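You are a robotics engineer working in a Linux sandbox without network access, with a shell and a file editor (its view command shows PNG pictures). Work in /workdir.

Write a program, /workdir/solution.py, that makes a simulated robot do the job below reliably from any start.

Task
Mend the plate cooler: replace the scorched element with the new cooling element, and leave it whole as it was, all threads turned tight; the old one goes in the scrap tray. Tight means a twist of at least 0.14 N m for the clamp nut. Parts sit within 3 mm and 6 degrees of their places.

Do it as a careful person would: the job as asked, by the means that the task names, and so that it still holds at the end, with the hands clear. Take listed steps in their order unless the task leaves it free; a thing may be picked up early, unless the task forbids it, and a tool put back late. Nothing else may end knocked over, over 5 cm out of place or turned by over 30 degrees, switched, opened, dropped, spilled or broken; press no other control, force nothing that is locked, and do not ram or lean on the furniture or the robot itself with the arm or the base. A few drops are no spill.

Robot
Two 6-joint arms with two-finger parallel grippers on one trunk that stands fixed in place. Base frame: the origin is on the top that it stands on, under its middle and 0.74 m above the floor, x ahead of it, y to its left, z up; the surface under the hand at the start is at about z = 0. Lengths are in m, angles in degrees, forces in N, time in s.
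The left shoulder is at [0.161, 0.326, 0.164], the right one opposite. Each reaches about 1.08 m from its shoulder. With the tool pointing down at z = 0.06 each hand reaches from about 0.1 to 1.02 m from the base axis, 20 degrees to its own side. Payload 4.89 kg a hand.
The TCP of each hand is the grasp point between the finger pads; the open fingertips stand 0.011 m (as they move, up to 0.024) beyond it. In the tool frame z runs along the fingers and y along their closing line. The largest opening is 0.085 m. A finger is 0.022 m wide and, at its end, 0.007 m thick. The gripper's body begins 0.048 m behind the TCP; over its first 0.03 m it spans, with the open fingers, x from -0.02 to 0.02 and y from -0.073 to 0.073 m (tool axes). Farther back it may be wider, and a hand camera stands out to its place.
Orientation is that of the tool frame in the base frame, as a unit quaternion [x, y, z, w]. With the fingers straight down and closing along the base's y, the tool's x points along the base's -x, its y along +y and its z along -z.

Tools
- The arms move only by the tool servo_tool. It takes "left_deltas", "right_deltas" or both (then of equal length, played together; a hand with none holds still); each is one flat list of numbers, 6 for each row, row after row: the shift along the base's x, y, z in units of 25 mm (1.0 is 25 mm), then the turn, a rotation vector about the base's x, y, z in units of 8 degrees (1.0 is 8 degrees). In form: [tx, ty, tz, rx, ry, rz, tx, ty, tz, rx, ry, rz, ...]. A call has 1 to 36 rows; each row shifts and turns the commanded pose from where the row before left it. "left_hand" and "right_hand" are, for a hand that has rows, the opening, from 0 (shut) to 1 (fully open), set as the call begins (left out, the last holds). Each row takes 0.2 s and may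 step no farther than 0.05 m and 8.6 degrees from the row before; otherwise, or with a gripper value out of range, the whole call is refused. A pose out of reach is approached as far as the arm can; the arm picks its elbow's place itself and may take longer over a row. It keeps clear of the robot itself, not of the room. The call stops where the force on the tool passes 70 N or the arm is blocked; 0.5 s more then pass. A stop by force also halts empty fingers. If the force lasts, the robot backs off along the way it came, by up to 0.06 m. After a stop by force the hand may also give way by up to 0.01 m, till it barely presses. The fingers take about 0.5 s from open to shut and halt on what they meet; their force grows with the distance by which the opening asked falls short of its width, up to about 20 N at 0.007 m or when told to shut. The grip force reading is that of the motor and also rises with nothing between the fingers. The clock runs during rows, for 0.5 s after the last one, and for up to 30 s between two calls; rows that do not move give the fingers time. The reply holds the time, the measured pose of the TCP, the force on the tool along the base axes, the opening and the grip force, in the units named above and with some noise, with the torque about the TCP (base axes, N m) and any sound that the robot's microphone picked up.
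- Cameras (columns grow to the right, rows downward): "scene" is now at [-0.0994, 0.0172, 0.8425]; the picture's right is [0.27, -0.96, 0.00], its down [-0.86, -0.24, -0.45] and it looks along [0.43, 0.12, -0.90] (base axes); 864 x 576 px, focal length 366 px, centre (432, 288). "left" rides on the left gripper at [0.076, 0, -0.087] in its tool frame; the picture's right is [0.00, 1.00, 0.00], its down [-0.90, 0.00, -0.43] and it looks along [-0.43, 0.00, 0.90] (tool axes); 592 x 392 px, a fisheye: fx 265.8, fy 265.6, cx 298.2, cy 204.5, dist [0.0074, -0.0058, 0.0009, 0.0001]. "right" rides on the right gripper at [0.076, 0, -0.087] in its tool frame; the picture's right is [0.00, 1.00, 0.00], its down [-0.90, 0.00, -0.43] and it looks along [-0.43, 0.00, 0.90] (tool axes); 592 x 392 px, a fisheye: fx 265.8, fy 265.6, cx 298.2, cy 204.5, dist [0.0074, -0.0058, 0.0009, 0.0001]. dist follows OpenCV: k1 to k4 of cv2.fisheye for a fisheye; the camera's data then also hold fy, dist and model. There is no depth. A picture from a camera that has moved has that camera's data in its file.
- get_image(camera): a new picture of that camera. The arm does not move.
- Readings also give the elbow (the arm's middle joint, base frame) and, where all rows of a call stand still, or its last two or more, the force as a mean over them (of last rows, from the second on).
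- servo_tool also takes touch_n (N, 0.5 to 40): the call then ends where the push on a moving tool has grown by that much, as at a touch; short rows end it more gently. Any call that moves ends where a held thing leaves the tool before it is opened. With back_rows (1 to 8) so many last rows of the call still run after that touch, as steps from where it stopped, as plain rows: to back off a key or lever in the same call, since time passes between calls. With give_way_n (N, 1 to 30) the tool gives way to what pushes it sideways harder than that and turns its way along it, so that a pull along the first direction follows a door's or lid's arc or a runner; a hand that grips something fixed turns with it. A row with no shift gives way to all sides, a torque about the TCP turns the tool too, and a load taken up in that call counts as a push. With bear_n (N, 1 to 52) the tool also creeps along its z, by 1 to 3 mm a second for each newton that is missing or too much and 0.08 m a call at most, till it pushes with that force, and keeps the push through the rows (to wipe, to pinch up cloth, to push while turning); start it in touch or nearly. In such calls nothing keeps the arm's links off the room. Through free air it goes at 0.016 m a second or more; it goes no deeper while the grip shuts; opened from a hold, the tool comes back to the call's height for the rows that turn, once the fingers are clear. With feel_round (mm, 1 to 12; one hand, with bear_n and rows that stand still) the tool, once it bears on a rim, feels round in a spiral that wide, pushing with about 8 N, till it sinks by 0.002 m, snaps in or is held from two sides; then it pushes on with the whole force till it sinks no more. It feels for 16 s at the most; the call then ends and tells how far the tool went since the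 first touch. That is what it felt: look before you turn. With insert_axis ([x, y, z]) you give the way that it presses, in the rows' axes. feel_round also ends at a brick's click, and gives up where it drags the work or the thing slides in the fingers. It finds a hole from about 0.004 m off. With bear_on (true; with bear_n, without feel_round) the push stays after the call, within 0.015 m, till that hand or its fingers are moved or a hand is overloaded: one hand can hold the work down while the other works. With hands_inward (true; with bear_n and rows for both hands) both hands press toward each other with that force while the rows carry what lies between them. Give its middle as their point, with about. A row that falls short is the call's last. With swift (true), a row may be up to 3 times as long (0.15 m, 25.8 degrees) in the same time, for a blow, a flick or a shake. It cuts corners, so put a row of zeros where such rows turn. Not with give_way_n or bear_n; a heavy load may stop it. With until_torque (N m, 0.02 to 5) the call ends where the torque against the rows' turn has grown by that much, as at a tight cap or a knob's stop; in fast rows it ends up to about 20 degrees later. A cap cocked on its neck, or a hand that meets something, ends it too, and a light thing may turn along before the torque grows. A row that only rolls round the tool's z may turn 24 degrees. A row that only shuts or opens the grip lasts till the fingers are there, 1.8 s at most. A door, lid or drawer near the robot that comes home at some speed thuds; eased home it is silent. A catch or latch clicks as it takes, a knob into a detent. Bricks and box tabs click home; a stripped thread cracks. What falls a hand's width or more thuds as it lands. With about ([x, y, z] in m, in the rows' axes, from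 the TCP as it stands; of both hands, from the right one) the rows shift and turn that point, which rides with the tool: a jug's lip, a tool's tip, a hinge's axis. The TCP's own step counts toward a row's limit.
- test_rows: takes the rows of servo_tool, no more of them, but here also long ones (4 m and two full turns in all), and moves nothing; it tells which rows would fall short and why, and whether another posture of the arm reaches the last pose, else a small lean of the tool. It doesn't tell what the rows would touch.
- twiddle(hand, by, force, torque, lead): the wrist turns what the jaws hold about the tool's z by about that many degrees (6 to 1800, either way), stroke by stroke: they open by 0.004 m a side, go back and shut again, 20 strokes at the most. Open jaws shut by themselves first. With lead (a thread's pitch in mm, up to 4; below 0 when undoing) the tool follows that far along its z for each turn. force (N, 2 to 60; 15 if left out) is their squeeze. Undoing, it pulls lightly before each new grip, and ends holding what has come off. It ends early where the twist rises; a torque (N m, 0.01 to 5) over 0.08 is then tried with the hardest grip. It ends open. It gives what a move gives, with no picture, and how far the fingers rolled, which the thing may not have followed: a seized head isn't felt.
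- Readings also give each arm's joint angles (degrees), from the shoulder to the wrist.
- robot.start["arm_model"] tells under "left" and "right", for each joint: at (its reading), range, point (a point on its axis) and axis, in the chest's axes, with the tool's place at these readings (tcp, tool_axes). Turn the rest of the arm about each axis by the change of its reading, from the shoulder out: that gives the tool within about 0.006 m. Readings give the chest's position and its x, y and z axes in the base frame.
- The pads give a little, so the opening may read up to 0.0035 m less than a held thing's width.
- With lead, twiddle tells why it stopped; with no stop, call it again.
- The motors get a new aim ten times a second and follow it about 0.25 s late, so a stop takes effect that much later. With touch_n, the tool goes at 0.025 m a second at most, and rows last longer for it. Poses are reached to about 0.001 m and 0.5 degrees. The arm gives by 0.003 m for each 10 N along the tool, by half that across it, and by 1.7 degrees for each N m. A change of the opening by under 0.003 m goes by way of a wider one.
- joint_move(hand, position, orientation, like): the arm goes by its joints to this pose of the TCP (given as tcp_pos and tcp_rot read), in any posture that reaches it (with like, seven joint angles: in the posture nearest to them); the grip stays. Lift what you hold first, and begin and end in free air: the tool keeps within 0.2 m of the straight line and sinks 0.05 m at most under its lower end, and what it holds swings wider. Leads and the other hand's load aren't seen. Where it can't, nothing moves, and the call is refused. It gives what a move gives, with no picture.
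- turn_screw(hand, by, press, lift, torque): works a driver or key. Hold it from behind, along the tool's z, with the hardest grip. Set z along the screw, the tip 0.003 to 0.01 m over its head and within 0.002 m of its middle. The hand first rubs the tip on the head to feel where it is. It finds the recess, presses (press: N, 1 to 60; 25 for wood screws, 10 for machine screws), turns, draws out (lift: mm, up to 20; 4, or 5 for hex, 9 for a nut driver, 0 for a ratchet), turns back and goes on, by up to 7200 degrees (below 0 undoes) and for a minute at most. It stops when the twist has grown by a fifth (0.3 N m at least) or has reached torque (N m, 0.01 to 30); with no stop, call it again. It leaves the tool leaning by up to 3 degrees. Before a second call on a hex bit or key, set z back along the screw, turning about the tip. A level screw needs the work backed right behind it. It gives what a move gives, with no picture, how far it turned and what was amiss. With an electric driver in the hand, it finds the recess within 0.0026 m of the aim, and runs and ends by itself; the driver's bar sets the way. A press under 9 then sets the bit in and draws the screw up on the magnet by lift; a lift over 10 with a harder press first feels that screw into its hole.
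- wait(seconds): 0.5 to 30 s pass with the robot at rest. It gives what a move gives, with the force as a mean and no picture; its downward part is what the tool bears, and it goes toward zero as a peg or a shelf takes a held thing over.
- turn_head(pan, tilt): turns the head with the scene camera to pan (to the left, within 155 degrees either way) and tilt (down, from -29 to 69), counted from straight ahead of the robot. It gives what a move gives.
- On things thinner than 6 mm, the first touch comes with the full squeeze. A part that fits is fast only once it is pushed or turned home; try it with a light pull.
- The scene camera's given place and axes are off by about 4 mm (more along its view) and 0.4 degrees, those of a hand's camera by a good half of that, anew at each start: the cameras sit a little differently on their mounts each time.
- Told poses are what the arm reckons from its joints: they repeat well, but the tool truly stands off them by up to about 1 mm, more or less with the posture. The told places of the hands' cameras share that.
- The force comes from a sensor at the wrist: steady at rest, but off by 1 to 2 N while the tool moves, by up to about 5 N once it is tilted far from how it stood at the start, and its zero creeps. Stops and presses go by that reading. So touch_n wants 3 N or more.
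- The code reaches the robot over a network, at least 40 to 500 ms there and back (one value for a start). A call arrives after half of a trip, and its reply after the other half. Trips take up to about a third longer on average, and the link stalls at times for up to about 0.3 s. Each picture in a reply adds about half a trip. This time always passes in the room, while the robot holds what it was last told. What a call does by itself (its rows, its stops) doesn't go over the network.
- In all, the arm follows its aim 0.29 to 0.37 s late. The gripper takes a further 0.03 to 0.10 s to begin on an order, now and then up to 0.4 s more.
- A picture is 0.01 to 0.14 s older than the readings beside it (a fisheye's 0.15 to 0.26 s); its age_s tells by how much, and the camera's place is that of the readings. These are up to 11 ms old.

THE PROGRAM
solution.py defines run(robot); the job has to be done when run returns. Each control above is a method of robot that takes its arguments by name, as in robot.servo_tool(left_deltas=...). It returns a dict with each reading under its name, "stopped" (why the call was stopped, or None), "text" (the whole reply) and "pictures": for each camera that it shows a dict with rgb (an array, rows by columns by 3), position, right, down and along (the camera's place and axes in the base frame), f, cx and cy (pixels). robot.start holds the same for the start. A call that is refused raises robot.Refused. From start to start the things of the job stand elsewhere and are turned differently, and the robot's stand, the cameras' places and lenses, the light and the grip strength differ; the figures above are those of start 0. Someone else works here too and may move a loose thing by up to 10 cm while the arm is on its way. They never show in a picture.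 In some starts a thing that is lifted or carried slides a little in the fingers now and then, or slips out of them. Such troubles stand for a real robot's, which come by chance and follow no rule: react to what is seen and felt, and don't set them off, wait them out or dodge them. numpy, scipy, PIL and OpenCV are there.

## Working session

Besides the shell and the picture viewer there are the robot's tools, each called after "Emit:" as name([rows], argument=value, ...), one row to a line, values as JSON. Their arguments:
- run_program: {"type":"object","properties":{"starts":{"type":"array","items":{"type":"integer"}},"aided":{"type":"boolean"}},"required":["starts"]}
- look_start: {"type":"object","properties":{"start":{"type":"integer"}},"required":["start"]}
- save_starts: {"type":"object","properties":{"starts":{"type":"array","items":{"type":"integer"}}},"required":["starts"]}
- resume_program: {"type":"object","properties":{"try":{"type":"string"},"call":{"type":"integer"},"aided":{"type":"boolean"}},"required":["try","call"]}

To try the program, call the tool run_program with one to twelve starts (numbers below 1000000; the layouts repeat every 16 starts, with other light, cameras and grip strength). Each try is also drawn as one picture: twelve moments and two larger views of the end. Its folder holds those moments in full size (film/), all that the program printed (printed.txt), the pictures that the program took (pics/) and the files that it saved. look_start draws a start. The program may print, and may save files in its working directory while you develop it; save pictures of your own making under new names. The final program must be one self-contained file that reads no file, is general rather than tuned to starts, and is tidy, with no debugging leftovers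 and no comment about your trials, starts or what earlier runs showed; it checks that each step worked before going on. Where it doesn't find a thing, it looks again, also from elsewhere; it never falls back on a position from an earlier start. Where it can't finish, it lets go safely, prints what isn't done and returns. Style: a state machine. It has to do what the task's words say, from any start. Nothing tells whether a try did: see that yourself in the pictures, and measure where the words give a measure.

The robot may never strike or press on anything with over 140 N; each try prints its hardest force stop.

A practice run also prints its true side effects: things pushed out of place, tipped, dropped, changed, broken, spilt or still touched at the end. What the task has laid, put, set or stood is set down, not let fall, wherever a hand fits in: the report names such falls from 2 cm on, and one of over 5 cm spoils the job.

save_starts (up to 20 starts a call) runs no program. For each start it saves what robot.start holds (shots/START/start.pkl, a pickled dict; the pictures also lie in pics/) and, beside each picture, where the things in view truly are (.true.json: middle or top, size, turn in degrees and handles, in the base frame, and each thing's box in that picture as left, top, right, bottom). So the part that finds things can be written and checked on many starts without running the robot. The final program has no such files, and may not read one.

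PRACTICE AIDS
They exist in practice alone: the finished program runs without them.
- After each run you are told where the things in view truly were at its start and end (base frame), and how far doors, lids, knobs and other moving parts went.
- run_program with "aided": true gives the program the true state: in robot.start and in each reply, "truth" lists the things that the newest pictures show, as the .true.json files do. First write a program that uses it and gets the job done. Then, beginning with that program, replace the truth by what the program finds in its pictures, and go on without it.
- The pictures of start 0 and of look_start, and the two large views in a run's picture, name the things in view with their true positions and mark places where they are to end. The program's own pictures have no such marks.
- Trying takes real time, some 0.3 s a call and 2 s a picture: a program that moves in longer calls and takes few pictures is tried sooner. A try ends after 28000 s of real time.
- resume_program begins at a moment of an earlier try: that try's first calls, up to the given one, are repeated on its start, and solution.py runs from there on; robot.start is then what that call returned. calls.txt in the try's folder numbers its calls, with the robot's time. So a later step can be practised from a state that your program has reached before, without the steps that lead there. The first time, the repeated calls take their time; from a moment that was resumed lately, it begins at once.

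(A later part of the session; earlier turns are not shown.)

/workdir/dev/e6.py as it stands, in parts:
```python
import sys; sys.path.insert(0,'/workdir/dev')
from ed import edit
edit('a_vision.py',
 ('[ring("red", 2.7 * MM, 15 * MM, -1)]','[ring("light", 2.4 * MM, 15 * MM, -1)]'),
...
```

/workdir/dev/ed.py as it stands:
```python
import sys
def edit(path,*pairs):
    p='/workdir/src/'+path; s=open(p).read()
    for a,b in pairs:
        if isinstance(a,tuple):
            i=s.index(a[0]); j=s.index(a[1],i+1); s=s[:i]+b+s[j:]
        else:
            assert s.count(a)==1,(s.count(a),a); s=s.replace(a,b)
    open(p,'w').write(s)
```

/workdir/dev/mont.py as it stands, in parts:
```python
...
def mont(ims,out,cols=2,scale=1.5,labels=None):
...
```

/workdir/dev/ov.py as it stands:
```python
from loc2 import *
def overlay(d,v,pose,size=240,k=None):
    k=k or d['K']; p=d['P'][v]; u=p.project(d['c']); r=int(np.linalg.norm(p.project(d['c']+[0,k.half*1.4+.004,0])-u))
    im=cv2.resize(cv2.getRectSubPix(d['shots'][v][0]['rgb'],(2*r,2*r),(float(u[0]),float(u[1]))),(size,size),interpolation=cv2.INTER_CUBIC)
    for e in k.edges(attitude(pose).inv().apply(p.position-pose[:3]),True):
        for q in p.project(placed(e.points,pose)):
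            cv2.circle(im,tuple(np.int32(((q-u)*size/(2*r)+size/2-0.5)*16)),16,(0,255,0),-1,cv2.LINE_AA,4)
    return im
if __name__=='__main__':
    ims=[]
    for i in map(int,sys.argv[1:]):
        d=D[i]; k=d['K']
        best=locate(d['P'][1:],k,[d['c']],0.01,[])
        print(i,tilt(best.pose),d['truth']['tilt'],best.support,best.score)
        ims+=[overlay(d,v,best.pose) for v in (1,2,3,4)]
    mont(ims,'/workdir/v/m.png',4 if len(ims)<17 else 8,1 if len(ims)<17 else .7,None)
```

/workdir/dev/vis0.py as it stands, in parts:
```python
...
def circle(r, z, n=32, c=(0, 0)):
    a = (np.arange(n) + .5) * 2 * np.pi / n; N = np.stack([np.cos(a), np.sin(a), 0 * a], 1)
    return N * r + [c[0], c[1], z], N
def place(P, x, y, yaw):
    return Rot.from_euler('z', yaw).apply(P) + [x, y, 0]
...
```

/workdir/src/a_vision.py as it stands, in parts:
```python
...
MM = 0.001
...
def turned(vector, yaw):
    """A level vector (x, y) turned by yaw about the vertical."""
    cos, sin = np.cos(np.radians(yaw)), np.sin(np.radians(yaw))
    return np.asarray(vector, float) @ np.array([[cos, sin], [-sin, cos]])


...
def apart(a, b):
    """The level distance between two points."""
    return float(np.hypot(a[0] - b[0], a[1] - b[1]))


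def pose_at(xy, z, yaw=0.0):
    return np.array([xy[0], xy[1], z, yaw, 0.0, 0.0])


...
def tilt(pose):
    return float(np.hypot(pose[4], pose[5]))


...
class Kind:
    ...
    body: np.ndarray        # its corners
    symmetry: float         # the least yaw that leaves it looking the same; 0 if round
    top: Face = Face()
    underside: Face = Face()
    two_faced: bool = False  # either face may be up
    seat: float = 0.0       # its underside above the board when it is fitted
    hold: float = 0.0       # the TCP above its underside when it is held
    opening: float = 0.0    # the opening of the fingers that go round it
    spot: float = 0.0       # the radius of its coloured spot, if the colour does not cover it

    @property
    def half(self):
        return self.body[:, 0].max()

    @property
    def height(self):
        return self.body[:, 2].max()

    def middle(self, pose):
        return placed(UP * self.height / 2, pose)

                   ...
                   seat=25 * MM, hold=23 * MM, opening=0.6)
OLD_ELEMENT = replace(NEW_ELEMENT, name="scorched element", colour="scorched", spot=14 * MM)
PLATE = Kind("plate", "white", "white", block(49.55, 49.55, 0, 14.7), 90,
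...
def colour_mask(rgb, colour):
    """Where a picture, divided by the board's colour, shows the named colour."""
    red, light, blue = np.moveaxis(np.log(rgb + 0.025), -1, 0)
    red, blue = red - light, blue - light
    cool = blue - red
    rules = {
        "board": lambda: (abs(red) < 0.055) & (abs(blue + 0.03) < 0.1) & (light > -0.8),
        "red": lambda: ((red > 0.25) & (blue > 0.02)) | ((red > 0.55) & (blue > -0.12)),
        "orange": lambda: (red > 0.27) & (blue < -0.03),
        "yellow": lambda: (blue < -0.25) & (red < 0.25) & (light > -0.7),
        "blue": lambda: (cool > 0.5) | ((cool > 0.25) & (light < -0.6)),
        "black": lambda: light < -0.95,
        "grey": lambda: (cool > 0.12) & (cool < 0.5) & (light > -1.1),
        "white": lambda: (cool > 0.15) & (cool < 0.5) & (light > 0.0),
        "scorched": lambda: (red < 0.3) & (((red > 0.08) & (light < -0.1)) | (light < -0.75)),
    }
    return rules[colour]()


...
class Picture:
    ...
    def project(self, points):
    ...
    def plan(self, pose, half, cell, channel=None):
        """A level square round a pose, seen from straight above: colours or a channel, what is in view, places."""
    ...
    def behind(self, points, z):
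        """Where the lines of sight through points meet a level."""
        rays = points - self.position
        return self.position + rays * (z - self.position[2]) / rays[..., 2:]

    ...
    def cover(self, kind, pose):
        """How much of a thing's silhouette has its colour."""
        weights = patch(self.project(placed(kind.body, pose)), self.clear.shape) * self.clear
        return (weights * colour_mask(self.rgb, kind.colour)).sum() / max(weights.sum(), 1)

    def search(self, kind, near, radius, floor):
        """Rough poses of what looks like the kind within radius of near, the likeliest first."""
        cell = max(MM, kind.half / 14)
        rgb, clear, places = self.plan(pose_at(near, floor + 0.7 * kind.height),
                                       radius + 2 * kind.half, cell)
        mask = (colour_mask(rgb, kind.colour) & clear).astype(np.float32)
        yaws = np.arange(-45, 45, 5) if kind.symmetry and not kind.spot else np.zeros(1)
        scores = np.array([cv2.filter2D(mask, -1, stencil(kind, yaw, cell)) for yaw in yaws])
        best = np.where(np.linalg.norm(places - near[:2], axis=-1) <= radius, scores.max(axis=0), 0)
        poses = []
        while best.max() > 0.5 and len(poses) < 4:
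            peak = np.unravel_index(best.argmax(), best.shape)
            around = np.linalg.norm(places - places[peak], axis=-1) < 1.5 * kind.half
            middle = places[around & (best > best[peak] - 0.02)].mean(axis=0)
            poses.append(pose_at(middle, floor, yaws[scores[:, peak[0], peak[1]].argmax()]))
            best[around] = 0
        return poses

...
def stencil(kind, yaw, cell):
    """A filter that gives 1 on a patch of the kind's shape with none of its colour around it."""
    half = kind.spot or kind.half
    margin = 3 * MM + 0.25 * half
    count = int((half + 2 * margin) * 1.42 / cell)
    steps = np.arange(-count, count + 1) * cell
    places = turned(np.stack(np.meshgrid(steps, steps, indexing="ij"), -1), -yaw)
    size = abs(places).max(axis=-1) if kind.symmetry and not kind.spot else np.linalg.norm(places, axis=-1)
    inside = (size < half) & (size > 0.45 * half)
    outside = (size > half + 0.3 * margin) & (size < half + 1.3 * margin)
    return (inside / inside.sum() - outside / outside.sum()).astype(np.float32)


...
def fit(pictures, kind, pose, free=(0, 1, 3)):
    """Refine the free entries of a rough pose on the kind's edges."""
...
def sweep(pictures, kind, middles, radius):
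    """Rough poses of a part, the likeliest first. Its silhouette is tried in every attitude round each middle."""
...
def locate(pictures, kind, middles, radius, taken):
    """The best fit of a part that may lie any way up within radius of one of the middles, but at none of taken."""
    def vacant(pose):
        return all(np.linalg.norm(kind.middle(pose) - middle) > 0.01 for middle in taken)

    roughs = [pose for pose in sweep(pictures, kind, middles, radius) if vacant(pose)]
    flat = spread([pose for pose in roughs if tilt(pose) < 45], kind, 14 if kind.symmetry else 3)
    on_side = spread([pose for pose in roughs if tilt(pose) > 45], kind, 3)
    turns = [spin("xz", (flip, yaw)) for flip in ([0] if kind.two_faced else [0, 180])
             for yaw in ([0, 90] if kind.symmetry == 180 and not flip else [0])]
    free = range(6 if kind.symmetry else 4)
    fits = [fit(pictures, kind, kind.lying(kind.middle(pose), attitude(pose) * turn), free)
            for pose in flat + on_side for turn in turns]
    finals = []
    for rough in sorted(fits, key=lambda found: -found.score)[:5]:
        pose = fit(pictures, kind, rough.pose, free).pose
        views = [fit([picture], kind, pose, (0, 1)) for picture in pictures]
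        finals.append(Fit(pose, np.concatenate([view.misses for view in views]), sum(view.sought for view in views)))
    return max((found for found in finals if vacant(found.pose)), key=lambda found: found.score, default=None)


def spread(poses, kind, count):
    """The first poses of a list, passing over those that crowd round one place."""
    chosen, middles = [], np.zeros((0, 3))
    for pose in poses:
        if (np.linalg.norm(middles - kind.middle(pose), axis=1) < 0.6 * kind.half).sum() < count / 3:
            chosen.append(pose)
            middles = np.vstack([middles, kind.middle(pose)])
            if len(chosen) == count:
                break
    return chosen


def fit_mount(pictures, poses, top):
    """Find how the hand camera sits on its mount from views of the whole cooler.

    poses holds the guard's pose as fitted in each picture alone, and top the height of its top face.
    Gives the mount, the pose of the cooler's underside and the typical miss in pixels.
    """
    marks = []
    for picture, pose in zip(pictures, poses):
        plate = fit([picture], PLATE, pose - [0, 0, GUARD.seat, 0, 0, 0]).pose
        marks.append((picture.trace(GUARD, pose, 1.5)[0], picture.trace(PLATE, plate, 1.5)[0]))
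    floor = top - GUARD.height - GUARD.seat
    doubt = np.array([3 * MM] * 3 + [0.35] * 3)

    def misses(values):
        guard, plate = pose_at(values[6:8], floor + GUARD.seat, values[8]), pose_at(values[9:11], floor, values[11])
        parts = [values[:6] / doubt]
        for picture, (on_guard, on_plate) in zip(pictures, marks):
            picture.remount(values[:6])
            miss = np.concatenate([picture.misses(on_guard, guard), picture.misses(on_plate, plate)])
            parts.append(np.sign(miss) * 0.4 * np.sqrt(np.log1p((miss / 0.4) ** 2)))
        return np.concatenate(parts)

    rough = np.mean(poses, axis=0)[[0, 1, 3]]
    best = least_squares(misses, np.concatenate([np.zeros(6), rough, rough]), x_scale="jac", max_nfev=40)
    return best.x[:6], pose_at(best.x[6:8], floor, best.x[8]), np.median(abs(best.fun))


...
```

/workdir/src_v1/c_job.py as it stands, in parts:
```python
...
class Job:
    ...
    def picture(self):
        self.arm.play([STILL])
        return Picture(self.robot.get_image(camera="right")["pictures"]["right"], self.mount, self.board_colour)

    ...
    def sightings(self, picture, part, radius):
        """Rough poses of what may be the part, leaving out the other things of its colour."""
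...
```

```bash
cd /workdir; cat > /tmp/e.py <<'E'
import sys; sys.path.insert(0,'/workdir/dev')
from ed import edit
edit('a_vision.py',
('def search(self, kind, near, radius, floor):','def search(self, kind, near, radius, floor, least=0.5):'),
('while best.max() > 0.5 and','while best.max() > least and'))
E
python /tmp/e.py; cat > dev/x.py <<'E'
from ov import *
for i,d in enumerate(D):
    k=d['K']; p=d['P'][0]; fl=d['cooler'][2]
    res=[]
    for least in (0.5,0.35,0.2):
        S=p.search(k,d['at'],0.3,fl,least)
        t=p.behind(d['c'],fl+.7*k.height)
        ds=[apart(s,t) for s in S]
        j=[n for n,x in enumerate(ds) if x<max(0.012,k.half*.7)]
        res.append(f"{j[0] if j else '-'}/{len(S)}")
    if res[0][0]!='0' or res[2][2]>'2': print(i,k.name[:9],d['truth']['tilt'],f"z={d['c'][2]*1000:.0f} moved {apart(d['at'],d['c'])*1000:.0f} from cooler {apart(d['cooler'],d['c'])*1000:.0f}",res)
print(sorted(round(apart(d['at'],d['c'])*1000) for d in D if d['K'].symmetry)); print(sorted(round(apart(d['at'],d['c'])*1000) for d in D if not d['K'].symmetry))
E
python dev/x.py
```

```text
0 clamp nut 0 z=102 moved 50 from cooler 21 ['0/1', '0/4', '0/4']
1 clamp nut 90 z=21 moved 79 from cooler 74 ['0/2', '0/3', '0/4']
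3 clamp nut 90 z=104 moved 15 from cooler 30 ['1/2', '1/3', '1/3']
4 collar 0 z=17 moved 14 from cooler 70 ['0/2', '0/2', '0/3']
5 guard 18 z=24 moved 37 from cooler 93 ['0/2', '0/2', '0/3']
8 heat sink 17 z=31 moved 37 from cooler 113 ['0/2', '0/4', '0/4']
9 scorched  22 z=24 moved 36 from cooler 134 ['0/4', '0/4', '0/4']
10 new eleme 4 z=41 moved 4 from cooler 4 ['-/3', '-/4', '-/4']
11 clamp nut 0 z=102 moved 50 from cooler 28 ['0/1', '0/4', '0/4']
12 clamp nut 0 z=118 moved 1 from cooler 35 ['-/1', '2/3', '2/4']
13 clamp nut 0 z=118 moved 1 from cooler 35 ['-/2', '2/3', '2/4']
14 clamp nut 90 z=21 moved 14 from cooler 124 ['1/2', '1/2', '1/2']
15 collar 0 z=17 moved 49 from cooler 125 ['0/2', '0/2', '0/4']
16 collar 0 z=100 moved 1 from cooler 35 ['0/1', '0/2', '0/4']
17 collar 0 z=25 moved 34 from cooler 70 ['0/1', '0/2', '0/4']
19 guard 8 z=20 moved 37 from cooler 119 ['0/1', '0/2', '0/3']
22 heat sink 16 z=46 moved 44 from cooler 119 ['0/2', '0/4', '0/4']
23 scorched  180 z=13 moved 24 from cooler 197 ['-/0', '-/4', '-/4']
24 new eleme 0 z=43 moved 18 from cooler 18 ['-/4', '-/4', '-/4']
25 clamp nut 0 z=102 moved 49 from cooler 14 ['0/1', '0/3', '0/4']
26 clamp nut 0 z=102 moved 49 from cooler 19 ['0/1', '0/2', '0/4']
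27 clamp nut 90 z=21 moved 133 from cooler 243 ['0/2', '0/3', '0/3']
28 collar 0 z=17 moved 47 from cooler 90 ['0/1', '0/3', '0/3']
29 collar 90 z=17 moved 141 from cooler 160 ['0/1', '0/2', '0/3']
31 guard 25 z=111 moved 1 from cooler 2 ['0/2', '0/2', '0/3']
34 heat sink 19 z=32 moved 34 from cooler 150 ['0/2', '0/4', '0/4']
35 scorched  0 z=13 moved 47 from cooler 162 ['1/4', '1/4', '1/4']
36 scorched  90 z=31 moved 90 from cooler 111 ['-/1', '-/4', '-/4']
37 new eleme 26 z=22 moved 85 from cooler 83 ['0/4', '0/4', '0/4']
38 clamp nut 0 z=19 moved 44 from cooler 118 ['0/2', '0/3', '0/4']
39 clamp nut 0 z=118 moved 1 from cooler 35 ['-/1', '2/4', '2/4']
40 clamp nut 0 z=118 moved 2 from cooler 35 ['-/1', '2/3', '2/4']
42 clamp nut 90 z=104 moved 21 from cooler 24 ['1/2', '1/2', '1/3']
43 collar 0 z=17 moved 47 from cooler 71 ['-/1', '-/1', '2/4']
45 guard 0 z=16 moved 44 from cooler 111 ['0/1', '0/2', '0/3']
48 heat sink 0 z=23 moved 40 from cooler 121 ['0/4', '0/4', '0/4']
49 heat sink 17 z=113 moved 3 from cooler 4 ['0/2', '0/4', '0/4']
50 clamp nut 90 z=21 moved 29 from cooler 117 ['0/1', '0/3', '0/3']
52 collar 0 z=17 moved 48 from cooler 101 ['0/2', '0/2', '0/4']
53 collar 0 z=100 moved 50 from cooler 12 ['0/2', '0/2', '0/4']
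54 collar 90 z=6 moved 272 from cooler 293 ['-/1', '-/1', '-/4']
56 guard 0 z=16 moved 47 from cooler 108 ['0/2', '0/2', '0/3']
57 guard 174 z=20 moved 54 from cooler 94 ['0/2', '0/2', '0/3']
59 fan 0 z=122 moved 1 from cooler 3 ['-/0', '-/1', '1/4']
60 heat sink 17 z=31 moved 49 from cooler 94 ['0/3', '0/4', '0/4']
61 scorched  0 z=13 moved 5 from cooler 172 ['0/4', '0/4', '0/4']
62 scorched  17 z=22 moved 184 from cooler 129 ['0/4', '0/4', '0/4']
63 new eleme 0 z=39 moved 1 from cooler 1 ['-/3', '-/4', '-/4']
64 new eleme 152 z=22 moved 126 from cooler 89 ['0/1', '0/4', '0/4']
65 clamp nut 90 z=21 moved 63 from cooler 164 ['0/2', '0/3', '0/3']
66 clamp nut 180 z=19 moved 106 from cooler 138 ['1/2', '1/2', '1/2']
67 collar 0 z=17 moved 61 from cooler 155 ['0/2', '0/2', '0/4']
68 collar 0 z=33 moved 47 from cooler 45 ['-/1', '-/1', '-/3']
74 fan 180 z=21 moved 164 from cooler 163 ['-/0', '-/0', '-/0']
75 heat sink 8 z=27 moved 44 from cooler 104 ['0/3', '0/4', '0/4']
76 scorched  180 z=13 moved 52 from cooler 178 ['-/2', '-/4', '-/4']
77 new eleme 5 z=41 moved 3 from cooler 4 ['-/4', '-/4', '-/4']
78 new eleme 180 z=2 moved 214 from cooler 201 ['-/3', '-/4', '-/4']
[0, 1, 1, 1, 1, 2, 3, 3, 4, 5, 18, 24, 24, 34, 36, 37, 37, 37, 40, 42, 42, 44, 44, 44, 44, 45, 47, 47, 47, 47, 48, 49, 49, 50, 52, 54, 85, 90, 126, 164, 184, 214]
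[1, 1, 1, 1, 2, 14, 14, 15, 21, 22, 29, 34, 43, 44, 47, 47, 47, 47, 47, 48, 48, 49, 49, 49, 50, 50, 50, 50, 50, 57, 61, 63, 79, 106, 133, 141, 272]
```

```bash
cd /workdir; cat > dev/x.py <<'E'
from ov import *
def vals(p,pts):
    u=np.round(p.project(pts)).astype(int); u=u[(u[:,0]>=0)&(u[:,0]<592)&(u[:,1]>=0)&(u[:,1]<392)]
    if not len(u): return None
    r,l,b=np.log(p.rgb[u[:,1],u[:,0]]+.025).T
    return np.array([np.median(r-l),np.median(l),np.median(b-l)])
for i in (23,76,35,61,78,37,74,33,6):
    d=D[i]; k=d['K']
    R=np.array([[*turned((1,0),a),0] for a in range(0,360,10)])
    print(i,k.name,d['truth']['tilt'],*[f"{vals(p,d['c']+[0,0,k.height/2]+R*k.half*.85)}|{vals(p,d['c']+R*k.half*1.8)}" for p in d['P'][:3]])
ims=[]
for i in (23,76,43,54,68,74,78,36):
    d=D[i]; im=d['shots'][0][0]['rgb'].copy(); cv2.circle(im,tuple(np.int32(d['P'][0].project(d['c']))),28,(0,255,0),1); ims.append(im)
mont(ims,'/workdir/v/m.png',3,.75,None)
E
python dev/x.py
```

```text
23 scorched element 180 [-0.    0.13  0.03]|[-0.01 -0.09 -0.01] [-0.    0.15  0.04]|[-0.01 -0.07 -0.01] [ 0.01 -0.08 -0.01]|[-0.   -0.26 -0.03]
76 scorched element 180 [-0.01  0.18  0.01]|[-0.01  0.06 -0.01] [-0.02  0.24  0.02]|[-0.01  0.11 -0.01] [ 0.01  0.05 -0.01]|[-0.   -0.05 -0.02]
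35 scorched element 0 [-0.03  0.23  0.03]|[-0.02  0.11 -0.  ] [-0.03  0.23  0.03]|[-0.02  0.14 -0.  ] [ 0.02 -0.02 -0.02]|[-0.01 -0.17 -0.02]
61 scorched element 0 [0.01 0.19 0.02]|[-0.01  0.07  0.  ] [0.01 0.17 0.02]|[-0.01  0.04 -0.  ] [ 0.02 -0.06 -0.02]|[-0.01 -0.15 -0.03]
78 new element 180 None|None [-0.11  0.36  0.24]|[ 0.05  0.09 -0.01] [-0.09  0.18  0.16]|[ 0.08 -0.24 -0.08]
37 new element 26 [-0.09  0.13  0.16]|[-0.02 -0.19  0.01] [-0.1   0.3   0.23]|[-0.02 -0.07 -0.  ] [-0.08  0.06  0.16]|[-0.01 -0.36 -0.  ]
74 fan 180 None|None [-0.08 -1.48  0.18]|[ 0.    0.01 -0.02] [-0.06 -2.01  0.14]|[ 0.03 -0.37 -0.05]
33 fan 160 [-0.06 -1.59  0.16]|[-0.01 -0.03 -0.01] [-0.07 -1.35  0.14]|[-0.01 -0.05 -0.01] [-0.03 -1.39  0.1 ]|[-0.   -0.19 -0.02]
6 fan 0 [-0.08 -1.53  0.2 ]|[-0.01  0.07  0.01] [-0.11 -1.53  0.17]|[-0.    0.07  0.  ] [-0.07 -1.74  0.17]|[ 0.   -0.05 -0.01]
```

View /workdir/v/m.png

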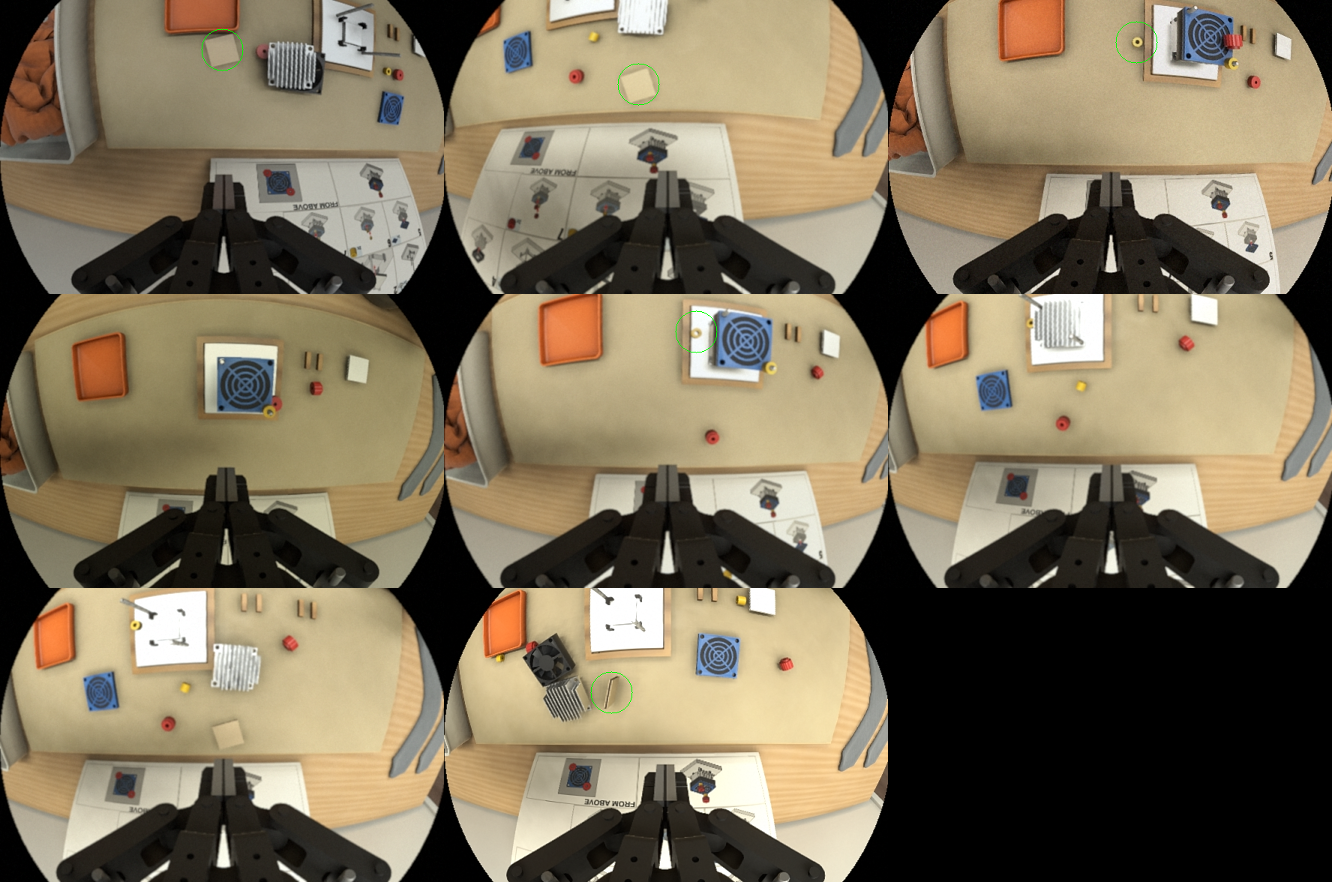

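```bash
cd /workdir; cat > dev/y.py <<'E'
from ov import *
for i in (43,68,4,15,28,52,67,69,53):
    d=D[i]; k=d['K']; p=d['P'][0]
    R=np.array([[*turned((1,0),a),0] for a in range(0,360,10)])
    u=np.round(p.project(d['c']+[0,0,.0055]+R*.0046)).astype(int)
    r,l,b=np.log(p.rgb[u[:,1],u[:,0]]+.025).T
    print(i,np.percentile(r-l,[10,50,90]),np.percentile(l,[10,50,90]),np.percentile(b-l,[10,50,90]),d['shots'][0][0]['rgb'][u[:,1],u[:,0]].mean(0))
E
python dev/y.py
cat > /tmp/e.py <<'E'
import sys; sys.path.insert(0,'/workdir/dev')
from ed import edit
edit('a_vision.py',
('''    cool = blue - red
''','''    cool, pale = blue - red, light > cv2.blur(light, (71, 71)) + 0.04
'''),
('''(cool < 0.5) & (light > 0.0),''','''(cool < 0.5) & (pale | (light > 0.0)),'''),
('''(red < 0.3) & (((red > 0.08) & (light < -0.1)) | (light < -0.75)),''','''(red < 0.3) & (cool < 0.12) & (pale | (red > 0.05) | (light < -0.75)),'''),
(', colour="scorched", spot=14 * MM)',', colour="scorched")'),
('''    spot: float = 0.0       # the radius of its coloured spot, if the colour does not cover it
''',''),
('if kind.symmetry and not kind.spot else np.zeros(1)','if kind.symmetry else np.zeros(1)'),
('half = kind.spot or kind.half','half = kind.half'),
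('if kind.symmetry and not kind.spot else np.linalg','if kind.symmetry else np.linalg'),
)
E
python /tmp/e.py; python dev/x.py | grep -E "scorched|new el"
```

```text
43 [-0.03 -0.02 -0.  ] [0.26 0.28 0.31] [-0.24 -0.22 -0.2 ] [232.53 212.03 132.5 ]
68 [-0.05 -0.01  0.02] [0.   0.16 0.25] [-0.14 -0.02  0.08] [219.89 203.31 157.22]
4 [0.03 0.05 0.06] [0.23 0.3  0.33] [-0.34 -0.32 -0.28] [229.22 193.03 101.64]
15 [0.01 0.02 0.04] [0.2  0.25 0.27] [-0.4  -0.37 -0.34] [200.25 179.31  98.92]
28 [-0.04 -0.03 -0.01] [0.09 0.21 0.22] [-0.33 -0.31 -0.27] [242.94 225.33 126.92]
52 [0.04 0.05 0.06] [0.16 0.22 0.26] [-0.4  -0.37 -0.35] [207.36 179.33  86.97]
67 [-0.02 -0.01  0.01] [0.13 0.19 0.21] [-0.44 -0.39 -0.28] [227.19 207.78 112.17]
69 [-0.03 -0.02 -0.02] [0.11 0.19 0.24] [-0.34 -0.27 -0.18] [223.33 207.83 124.22]
53 [0.04 0.06 0.06] [0.17 0.2  0.23] [-0.45 -0.43 -0.35] [203.97 175.69  81.47]
23 scorched element 180 [-0.    0.13  0.03]|[-0.01 -0.09 -0.01] [-0.    0.15  0.04]|[-0.01 -0.07 -0.01] [ 0.01 -0.08 -0.01]|[-0.   -0.26 -0.03]
76 scorched element 180 [-0.01  0.18  0.01]|[-0.01  0.06 -0.01] [-0.02  0.24  0.02]|[-0.01  0.11 -0.01] [ 0.01  0.05 -0.01]|[-0.   -0.05 -0.02]
35 scorched element 0 [-0.03  0.23  0.03]|[-0.02  0.11 -0.  ] [-0.03  0.23  0.03]|[-0.02  0.14 -0.  ] [ 0.02 -0.02 -0.02]|[-0.01 -0.17 -0.02]
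61 scorched element 0 [0.01 0.19 0.02]|[-0.01  0.07  0.  ] [0.01 0.17 0.02]|[-0.01  0.04 -0.  ] [ 0.02 -0.06 -0.02]|[-0.01 -0.15 -0.03]
78 new element 180 None|None [-0.11  0.36  0.24]|[ 0.05  0.09 -0.01] [-0.09  0.18  0.16]|[ 0.08 -0.24 -0.08]
37 new element 26 [-0.09  0.13  0.16]|[-0.02 -0.19  0.01] [-0.1   0.3   0.23]|[-0.02 -0.07 -0.  ] [-0.08  0.06  0.16]|[-0.01 -0.36 -0.  ]
```

```bash
cd /workdir; sed -i 's/"yellow": lambda: (blue < -0.25) \& (red < 0.25)/"yellow": lambda: (blue < -0.15 - red) \& (red < 0.25)/' src/a_vision.py; grep -n '"yellow": lambda' src/a_vision.py; cat > dev/clue.py <<'E'
from ov import *
for i,d in enumerate(D):
    k=d['K']; fl=d['cooler'][2]; res=[]
    for p in d['P']:
        S=p.search(k,d['c'],0.3,fl,0.35)
        t=p.behind(d['c'],fl+.7*k.height)
        ds=[apart(s,t) for s in S]
        j=[n for n,x in enumerate(ds) if x<max(0.012,k.half*.7)]
        res.append(f"{j[0] if j else '-'}/{len(S)}")
    if any(r[0] not in '01' for r in res) or 'ele' in k.name: print(i,k.name[:9],d['truth']['tilt'],f"z={d['c'][2]*1000:.0f} from cooler {apart(d['cooler'],d['c'])*1000:.0f}",res)
E
python dev/clue.py
```

```text
227:        "yellow": lambda: (blue < -0.15 - red) & (red < 0.25) & (light > -0.7),
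9 scorched  22 z=24 from cooler 134 ['0/4', '0/4', '0/4', '0/4', '0/4']
10 new eleme 4 z=41 from cooler 4 ['-/4', '-/4', '-/4', '-/4', '-/4']
12 clamp nut 0 z=118 from cooler 35 ['2/3', '1/4', '0/3', '1/4', '2/4']
13 clamp nut 0 z=118 from cooler 35 ['2/4', '1/4', '0/3', '1/4', '3/4']
16 collar 0 z=100 from cooler 35 ['0/2', '0/3', '0/1', '0/2', '-/2']
23 scorched  180 z=13 from cooler 197 ['-/4', '-/4', '-/4', '-/4', '-/4']
24 new eleme 0 z=43 from cooler 18 ['-/4', '-/4', '-/4', '-/4', '-/4']
31 guard 25 z=111 from cooler 2 ['0/2', '-/4', '-/2', '-/3', '-/4']
35 scorched  0 z=13 from cooler 162 ['0/4', '2/4', '-/4', '-/4', '-/4']
36 scorched  90 z=31 from cooler 111 ['-/4', '-/4', '-/4', '-/4', '-/4']
37 new eleme 26 z=22 from cooler 83 ['0/4', '0/4', '0/4', '0/4', '0/4']
39 clamp nut 0 z=118 from cooler 35 ['2/3', '1/3', '0/3', '1/4', '3/4']
40 clamp nut 0 z=118 from cooler 35 ['2/4', '1/4', '0/3', '1/4', '-/4']
49 heat sink 17 z=113 from cooler 4 ['0/4', '-/4', '-/4', '-/4', '-/4']
51 clamp nut 0 z=35 from cooler 56 ['0/2', '-/1', '0/2', '0/2', '0/2']
53 collar 0 z=100 from cooler 12 ['1/2', '-/2', '0/1', '-/1', '-/1']
54 collar 90 z=6 from cooler 293 ['-/0', '0/1', '0/1', '0/1', '0/1']
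59 fan 0 z=122 from cooler 3 ['-/1', '-/3', '-/3', '-/2', '-/3']
61 scorched  0 z=13 from cooler 172 ['0/4', '0/4', '2/4', '0/4', '-/4']
62 scorched  17 z=22 from cooler 129 ['-/4', '-/4', '-/4', '-/4', '-/4']
63 new eleme 0 z=39 from cooler 1 ['-/4', '-/4', '-/4', '-/4', '-/4']
64 new eleme 152 z=22 from cooler 89 ['0/4', '0/4', '0/4', '0/4', '0/4']
68 collar 0 z=33 from cooler 45 ['-/1', '0/4', '0/1', '-/1', '1/2']
74 fan 180 z=21 from cooler 163 ['-/0', '0/3', '0/3', '1/3', '0/4']
76 scorched  180 z=13 from cooler 178 ['0/4', '0/4', '0/4', '0/4', '-/4']
77 new eleme 5 z=41 from cooler 4 ['-/4', '-/4', '-/4', '-/4', '-/4']
78 new eleme 180 z=2 from cooler 201 ['-/4', '0/4', '0/3', '0/3', '0/4']
```

```bash
cd /workdir; cat > dev/x.py <<'E'
from ov import *
for i in (9,23,35,61,62,76,37,64,78,36):
    d=D[i]; k=d['K']; fl=d['cooler'][2]; res=[]; t0=time.time()
    for p in d['P'][:2]:
        S=sweep([p],k,[np.array([*d['c'][:2]+.03,fl+k.height/2])],0.2)
        S=[s for s in S if tilt(s)<45]
        C=[]
        for s in S:
            if all(apart(s,c)>k.half for c in C): C.append(s)
        t=p.behind(d['c'],fl+.5*k.height)
        j=[n for n,x in enumerate(C) if apart(x,t)<0.014]
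        res.append(f"{j[0] if j else '-'}/{len(C)} "+' '.join(f"{fit([p],k,c,range(6)).support:.2f}" for c in C[:5]))
    print(i,k.name[:9],d['truth']['tilt'],res,f"{time.time()-t0:.0f}s")
ims=[]
for i in (23,35,62):
    d=D[i]; rgb,clear,_=d['P'][0].plan(pose_at(d['c'],0.015),0.2,20*MM/14)
    ims+=[np.uint8(np.clip(rgb*150,0,255)),np.dstack([np.uint8(colour_mask(rgb,'scorched')*255)]*3)]
mont(ims,'/workdir/v/m.png',4,1,None)
E
python dev/x.py
```

```text
9 scorched  22 ['0/15 0.95 0.50 0.52 0.67 0.41', '0/15 1.00 0.50 0.62 0.36 0.38'] 1s
23 scorched  180 ['0/10 1.00 0.50 0.39 0.55 0.42', '0/17 1.00 0.66 0.66 0.88 0.50'] 1s
35 scorched  0 ['0/16 1.00 0.44 0.33 0.00 0.27', '0/18 1.00 0.41 0.66 0.38 0.25'] 1s
61 scorched  0 ['0/15 1.00 0.53 0.67 0.52 0.44', '0/13 1.00 0.36 0.39 0.47 0.42'] 1s
62 scorched  17 ['0/17 0.95 0.50 0.42 0.50 0.50', '0/20 1.00 0.64 0.61 0.52 0.50'] 1s
76 scorched  180 ['0/18 1.00 0.52 0.66 0.59 0.47', '0/20 1.00 0.47 0.55 0.47 0.41'] 1s
37 new eleme 26 ['3/12 0.50 0.50 0.50 0.95 0.50', '0/24 0.95 0.48 0.45 0.48 0.58'] 1s
64 new eleme 152 ['0/13 1.00 0.97 0.47 0.48 0.50', '0/21 0.91 0.95 0.53 0.47 0.61'] 1s
78 new eleme 180 ['-/13 0.52 0.56 0.48 0.58 0.48', '0/21 1.00 0.50 0.22 0.47 0.53'] 1s
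36 scorched  90 ['-/15 0.80 0.61 0.53 0.70 0.67', '-/17 0.53 0.52 0.70 0.66 0.25'] 1s
```

View /workdir/v/m.png

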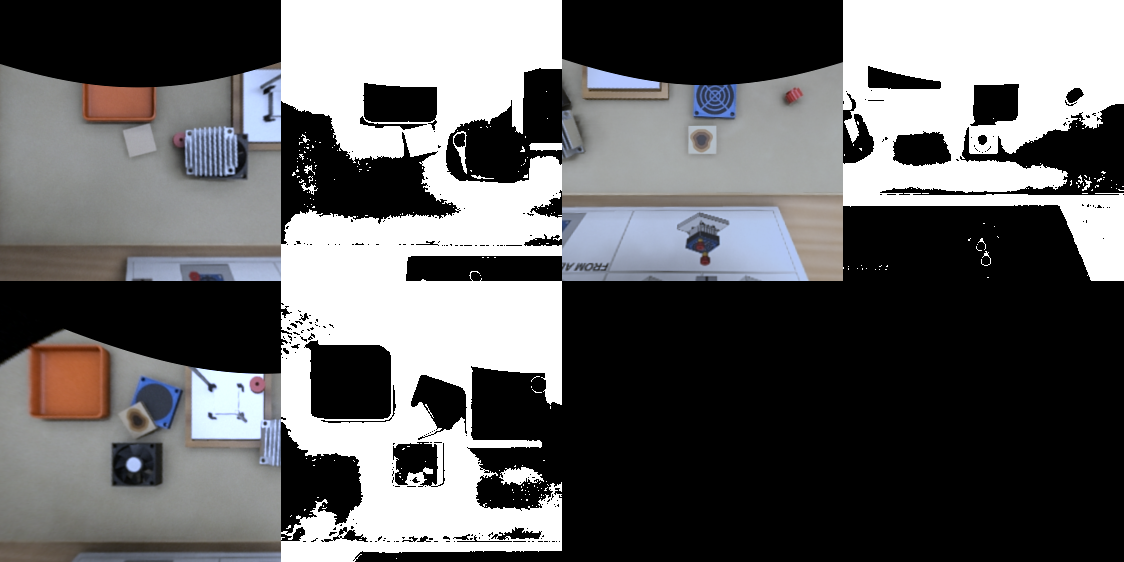

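```bash
cd /workdir; cat > /tmp/e.py <<'E'
import sys; sys.path.insert(0,'/workdir/dev')
from ed import edit
edit('a_vision.py',
('''    cool, pale = blue - red, light > cv2.blur(light, (71, 71)) + 0.04
''','''    cool = blue - red
'''),
('''(cool > 0.15) & (cool < 0.5) & (pale | (light > 0.0)),''','''(cool > 0.14) & (cool < 0.5) & (light > -0.3),'''),
('''"scorched": lambda: (red < 0.3) & (cool < 0.12) & (pale | (red > 0.05) | (light < -0.75)),''','''"beige": lambda: (cool < 0.1) & (red < 0.25),'''),
('colour="scorched")','colour="beige")'),
('''def spread(poses, kind, count):
    """The first poses of a list, passing over those that crowd round one place."""''','''def spread(poses, kind, count, crowd):
    """The first count poses of a list, with no more than crowd of them round one place."""'''),
('.sum() < count / 3:','.sum() < crowd:'),
('kind, 14 if kind.symmetry else 3)','kind, *((14, 5) if kind.symmetry else (3, 1)))'),
('> 45], kind, 3)','> 45], kind, 3, 2)'),
('''def fit_mount''','''def sightings(picture, kind, middle, radius):
    """Middles of what may be a part at about the height of middle and within radius of it, the likeliest first."""
    if not kind.symmetry:
        return [kind.middle(pose) for pose in picture.search(kind, middle, radius, middle[2] - kind.height / 2, 0.3)]
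    fits = [fit([picture], kind, pose, range(6))
            for pose in spread(sweep([picture], kind, [middle], radius), kind, 16, 2)]
    fits = [found for found in fits if found.support > 0.4 and picture.cover(kind, found.pose) > 0.4]
    poses = [found.pose for found in sorted(fits, key=lambda found: -found.support)]
    return [picture.behind(kind.middle(pose), middle[2]) for pose in spread(poses, kind, 4, 1)]


def fit_mount'''))
E
python /tmp/e.py; cat > dev/clue.py <<'E'
from ov import *
for i,d in enumerate(D):
    k=d['K']; fl=d['cooler'][2]; res=[]
    if not k.symmetry or i%2!=int(sys.argv[1]): continue
    t0=time.time()
    for p in d['P'][:2]:
        m=np.array([*d['at'][:2],fl+k.height/2])
        S=sightings(p,k,m,0.25)
        t=p.behind(d['c'],m[2])
        j=[n for n,s in enumerate(S) if apart(s,t)<max(0.012,k.half*.7)]
        res.append(f"{j[0] if j else '-'}/{len(S)}")
    print(i,k.name[:9],d['truth']['tilt'],f"z={d['c'][2]*1000:.0f} from cooler {apart(d['cooler'],d['c'])*1000:.0f}",res,f"{time.time()-t0:.0f}s")
E
export OMP_NUM_THREADS=1; python dev/clue.py 0 > /tmp/l0.txt & python dev/clue.py 1 > /tmp/l1.txt; wait; cat /tmp/l0.txt /tmp/l1.txt | sort -k2,3 -k1,1n
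```

```text
6 fan 0 z=21 from cooler 115 ['0/3', '0/1'] 3s
7 fan 0 z=76 from cooler 1 ['-/4', '-/3'] 2s
32 fan 0 z=21 from cooler 138 ['0/4', '0/2'] 2s
47 fan 0 z=21 from cooler 151 ['0/1', '0/2'] 2s
58 fan 0 z=21 from cooler 125 ['0/3', '0/2'] 2s
59 fan 0 z=122 from cooler 3 ['-/2', '-/1'] 2s
73 fan 0 z=21 from cooler 111 ['0/3', '0/2'] 2s
21 fan 16 z=29 from cooler 105 ['0/4', '0/1'] 2s
33 fan 160 z=30 from cooler 129 ['0/4', '0/2'] 2s
74 fan 180 z=21 from cooler 163 ['-/0', '0/1'] 2s
20 guard 0 z=90 from cooler 2 ['-/0', '-/0'] 2s
30 guard 0 z=16 from cooler 120 ['0/1', '0/1'] 2s
45 guard 0 z=16 from cooler 111 ['0/3', '0/3'] 2s
56 guard 0 z=16 from cooler 108 ['0/3', '0/2'] 2s
72 guard 0 z=90 from cooler 2 ['-/0', '-/1'] 2s
46 guard 164 z=24 from cooler 85 ['0/4', '0/1'] 2s
57 guard 174 z=20 from cooler 94 ['-/3', '-/2'] 2s
5 guard 18 z=24 from cooler 93 ['0/3', '1/3'] 2s
31 guard 25 z=111 from cooler 2 ['-/2', '-/3'] 2s
19 guard 8 z=20 from cooler 119 ['0/3', '0/2'] 2s
71 guard 8 z=20 from cooler 101 ['0/4', '0/3'] 2s
8 heat sink 17 z=31 from cooler 113 ['0/4', '2/3'] 2s
22 heat sink 16 z=46 from cooler 119 ['0/2', '1/2'] 2s
34 heat sink 19 z=32 from cooler 150 ['0/2', '1/2'] 2s
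48 heat sink 0 z=23 from cooler 121 ['0/4', '2/3'] 2s
49 heat sink 17 z=113 from cooler 4 ['-/3', '-/2'] 2s
60 heat sink 17 z=31 from cooler 94 ['0/2', '0/1'] 2s
75 heat sink 8 z=27 from cooler 104 ['0/4', '2/3'] 2s
10 new eleme 4 z=41 from cooler 4 ['-/4', '-/4'] 2s
24 new eleme 0 z=43 from cooler 18 ['-/4', '-/4'] 2s
37 new eleme 26 z=22 from cooler 83 ['0/4', '0/4'] 2s
63 new eleme 0 z=39 from cooler 1 ['-/4', '-/4'] 2s
64 new eleme 152 z=22 from cooler 89 ['0/2', '0/4'] 2s
77 new eleme 5 z=41 from cooler 4 ['-/4', '-/4'] 2s
78 new eleme 180 z=2 from cooler 201 ['-/4', '0/2'] 2s
35 scorched  0 z=13 from cooler 162 ['0/4', '0/3'] 2s
61 scorched  0 z=13 from cooler 172 ['0/3', '0/2'] 2s
62 scorched  17 z=22 from cooler 129 ['-/3', '0/1'] 2s
23 scorched  180 z=13 from cooler 197 ['0/4', '0/1'] 2s
76 scorched  180 z=13 from cooler 178 ['0/2', '0/3'] 2s
9 scorched  22 z=24 from cooler 134 ['0/3', '0/2'] 2s
36 scorched  90 z=31 from cooler 111 ['-/1', '-/2'] 2s
```

```bash
cd /workdir; python - <<'E'
import pickle,numpy as np
s=pickle.load(open('shots/0/start.pkl','rb'))
for k,v in s['arm_model']['right'].items(): print(k,np.round(v,3).tolist() if not isinstance(v,str) else v)
E
ls runs | tail -15; grep -A42 "STATE lift_off heat" runs/013_start23/trace.txt | cut -c1-210 | head -44
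```

```text
at [39.18, 5.48, 0.0, 82.79, 88.23, 89.98, 39.22]
range [[-170.0, 170.0], [-95.0, 112.0], [0.0, 0.0], [2.0, 164.0], [-66.0, 273.0], [-170.0, 170.0], [-175.0, 175.0]]
point [[0.06, -0.42, 0.0], [-0.027, -0.313, 0.0], [-0.027, -0.313, 0.0], [0.087, -0.389, 0.423], [0.391, -0.141, 0.435], [0.311, -0.043, 0.435], [0.388, 0.02, 0.335]]
axis [[0.0, 0.0, 1.0], [-0.632, 0.775, 0.0], [0.0, 0.0, 0.0], [-0.632, 0.775, 0.0], [0.632, -0.775, 0.0], [-0.775, -0.632, 0.001], [-0.001, -0.0, -1.0]]
012_start17
012_start2
012_start7
013_start20
013_start21
013_start22
013_start23
013_start24
013_start25
014_start30
014_start31
014_start32
014_start34
014_start36
014_start37
STATE lift_off heat sink call=235 real=459
  #236 t=375 servo 9r d=[ -0.2   0.1 126.3   0. ]  p=[330.1 -81.6 157.9] F=[-0.3, 0.4, -1.8] Tz=-0.01 w=72.0 g=0.1  
  #237 t=377 servo 7r d=[ -5.4 201.3   0.2   0. ]  p=[324.5 120.4 157.9] F=[0.2, -0.1, -0.9] Tz=0.01 w=72.0 g=0.1  
  #238 t=378 servo 1r d=[0. 0. 0. 0.]  p=[324.5 120.3 157.9] F=[0.0, 0.3, -1.2] Tz=0.01 w=72.0 g=0.1  
  #239 pic squarefan:[331,-81,21],-90.0,0
    fit plate [248.54, 119.92, 11.4, -0.01, 0.0, 0.0] 1.00
  #240 t=380 servo 3r d=[-76.1  -0.5   0.3   0. ] {'right_hand': 0.85} p=[248.5 119.5 158.4] F=[0.1, 0.2, -1.1] Tz=0.01 w=72.0 g=0.0  
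  #241 t=381 servo 4r d=[  0.    0.1 -68.5   0.2]  p=[248.8 119.7  90.1] F=[-0.6, 0.3, -0.8] Tz=0.01 w=72.0 g=0.1  
  #242 t=383 servo 6r d=[ -0.1   0.  -28.1   0.1] {'touch_n': 6} p=[248.2 119.4  61.6] F=[-0.3, 0.6, -1.0] Tz=0.0 w=72.0 g=0.1  
  #243 t=385 servo 1r d=[0. 0. 0. 0.] {'right_hand': 0.0} p=[248.2 119.6  62. ] F=[-0.2, 0.6, -1.2] Tz=0.0 w=59.3 g=20.8  
  #244 t=386 servo 1r d=[0. 0. 0. 0.]  p=[248.2 119.6  62. ] F=[0.1, 0.3, -1.0] Tz=0.0 w=59.3 g=20.7  
  #245 pic 
  #246 t=389 servo 14r d=[ 0.1  0.1 96.6  0.1]  p=[248.4 119.3 158.1] F=[-0.1, 0.0, -3.1] Tz=-0.01 w=59.3 g=20.4  
STATE lay_aside heat sink call=246 real=474
  #247 t=392 servo 8r d=[ 60.9 222.3   0.   -0.5]  p=[308.9 342.3 158.1] F=[0.3, 0.3, -2.4] Tz=-0.01 w=59.3 g=20.6  
  #248 t=392 servo 1r d=[0. 0. 0. 0.]  p=[309.  342.1 158.2] F=[-0.2, 0.3, -2.1] Tz=-0.01 w=59.3 g=20.6  
  #249 pic heatsink:[310,342,150],-90.0,0 scorchedelement:[249,120,39],-90.0,0
    share board 1.00
  #250 t=395 servo 6r d=[   0.     0.  -114.4    0.1]  p=[309.4 342.4  43.5] F=[-0.5, 0.4, -1.7] Tz=0.01 w=59.3 g=20.7  
  #251 t=396 servo 9r d=[ -0.   -0.1 -26.8   0.2] {'touch_n': 3} p=[309.3 342.4  31.4] F=[0.2, 0.5, -0.7] Tz=0.0 w=59.3 g=21.4 stopped in row 6 (right hand): the force on the tool changed by as much as was aske
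  #252 t=398 servo 1r d=[0. 0. 0. 0.] {'right_hand': 0.85} p=[309.3 342.4  31.4] F=[-0.2, 0.3, -0.8] Tz=0.01 w=72.5 g=0.1  
PRINT heat sink: aside
STATE lift_off scorched element call=252 real=485
  #253 t=400 servo 9r d=[  0.   -0.2 127.    0. ]  p=[309.5 341.9 157.7] F=[-0.2, 0.6, -2.2] Tz=-0.01 w=72.5 g=0.1  
  #254 t=404 servo 15r d=[ -14.4 -441.5   23.    -0.3]  p=[293.7 -99.6 180.5] F=[-0.5, 1.2, -1.5] Tz=-0.01 w=72.5 g=0.0  
  #255 t=405 servo 1r d=[0. 0. 0. 0.]  p=[293.8 -99.2 180.5] F=[-0.4, 0.9, -1.3] Tz=0.01 w=72.5 g=0.1  
  #256 pic heatsink:[310,342,23],-90.0,0
    search scrap tray [([219. , -99.6,  11.4,   0. ])]
    fit scrap tray [219.25, -99.9, 11.41, -0.03, 0.19, 0.02] 1.00
  #257 t=407 servo 8r d=[ 30.3 219.3 -22.4  -0.1]  p=[324.5 119.8 158.3] F=[-0.3, 0.5, -1.5] Tz=0.0 w=72.5 g=0.1  
  #258 t=408 servo 1r d=[0. 0. 0. 0.]  p=[324.5 119.6 158.3] F=[-0.5, 0.6, -1.4] Tz=0.0 w=72.5 g=0.1  
  #259 pic 
    fit plate [248.81, 120.05, 11.4, 0.03, 0.0, 0.0] 1.00
  #260 t=410 servo 3r d=[-75.7   0.1   0.1   0. ] {'right_hand': 0.6} p=[248.7 120.2 158.2] F=[0.2, 0.5, -1.6] Tz=0.0 w=51.6 g=0.1  
  #261 t=411 servo 5r d=[  0.   -0.1 -89.9  -0.1]  p=[249.2 120.4  68.9] F=[-0.3, 0.8, -1.0] Tz=0.01 w=51.6 g=0.0  
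  #262 t=412 servo 2r d=[-0.2 -0.2 -9.2 -0.1] {'touch_n': 6} p=[248.2 120.   59.3] F=[0.1, 0.6, -1.2] Tz=0.01 w=51.6 g=0.2  
  #263 t=414 servo 1r d=[0. 0. 0. 0.] {'right_hand': 0.0} p=[248.7 120.2  59.5] F=[-0.1, 0.6, -1.3] Tz=0.0 w=40.1 g=21.1  
  #264 t=415 servo 1r d=[0. 0. 0. 0.]  p=[248.7 120.2  59.5] F=[0.0, 0.7, -1.5] Tz=0.0 w=40.1 g=21.3  
  #265 pic scorchedelement:[250,120,39],-90.0,0
  #266 t=419 servo 15r d=[ 0.2 -0.1 99.  -0.1]  p=[249.3 120.1 158.1] F=[-0.4, 0.7, -1.7] Tz=-0.01 w=40.1 g=21.0  
STATE scrap scorched element call=266 real=506
  #267 t=421 servo 8r d=[  46.3 -219.7   23.1    0.3]  p=[ 295.6 -100.3  181.2] F=[-0.4, 0.6, -1.8] Tz=-0.01 w=40.1 g=20.4  
  #268 t=422 servo 1r d=[0. 0. 0. 0.]  p=[294.9 -99.7 181.3] F=[-0.7, 0.8, -2.0] Tz=-0.01 w=40.1 g=20.7  Traceback (most recent call last):
  File "<stdin>", line 3, in <module>
    return _wrapfunc(a, 'round', decimals=decimals, out=out)
    return _wrapit(obj, method, *args, **kwds)
    result = getattr(arr, method)(*args, **kwds)
numpy._core._exceptions._UFuncOutputCastingError: Cannot cast ufunc 'multiply' output from dtype('float64') to dtype('bool') with casting rule 'same_kind'
```

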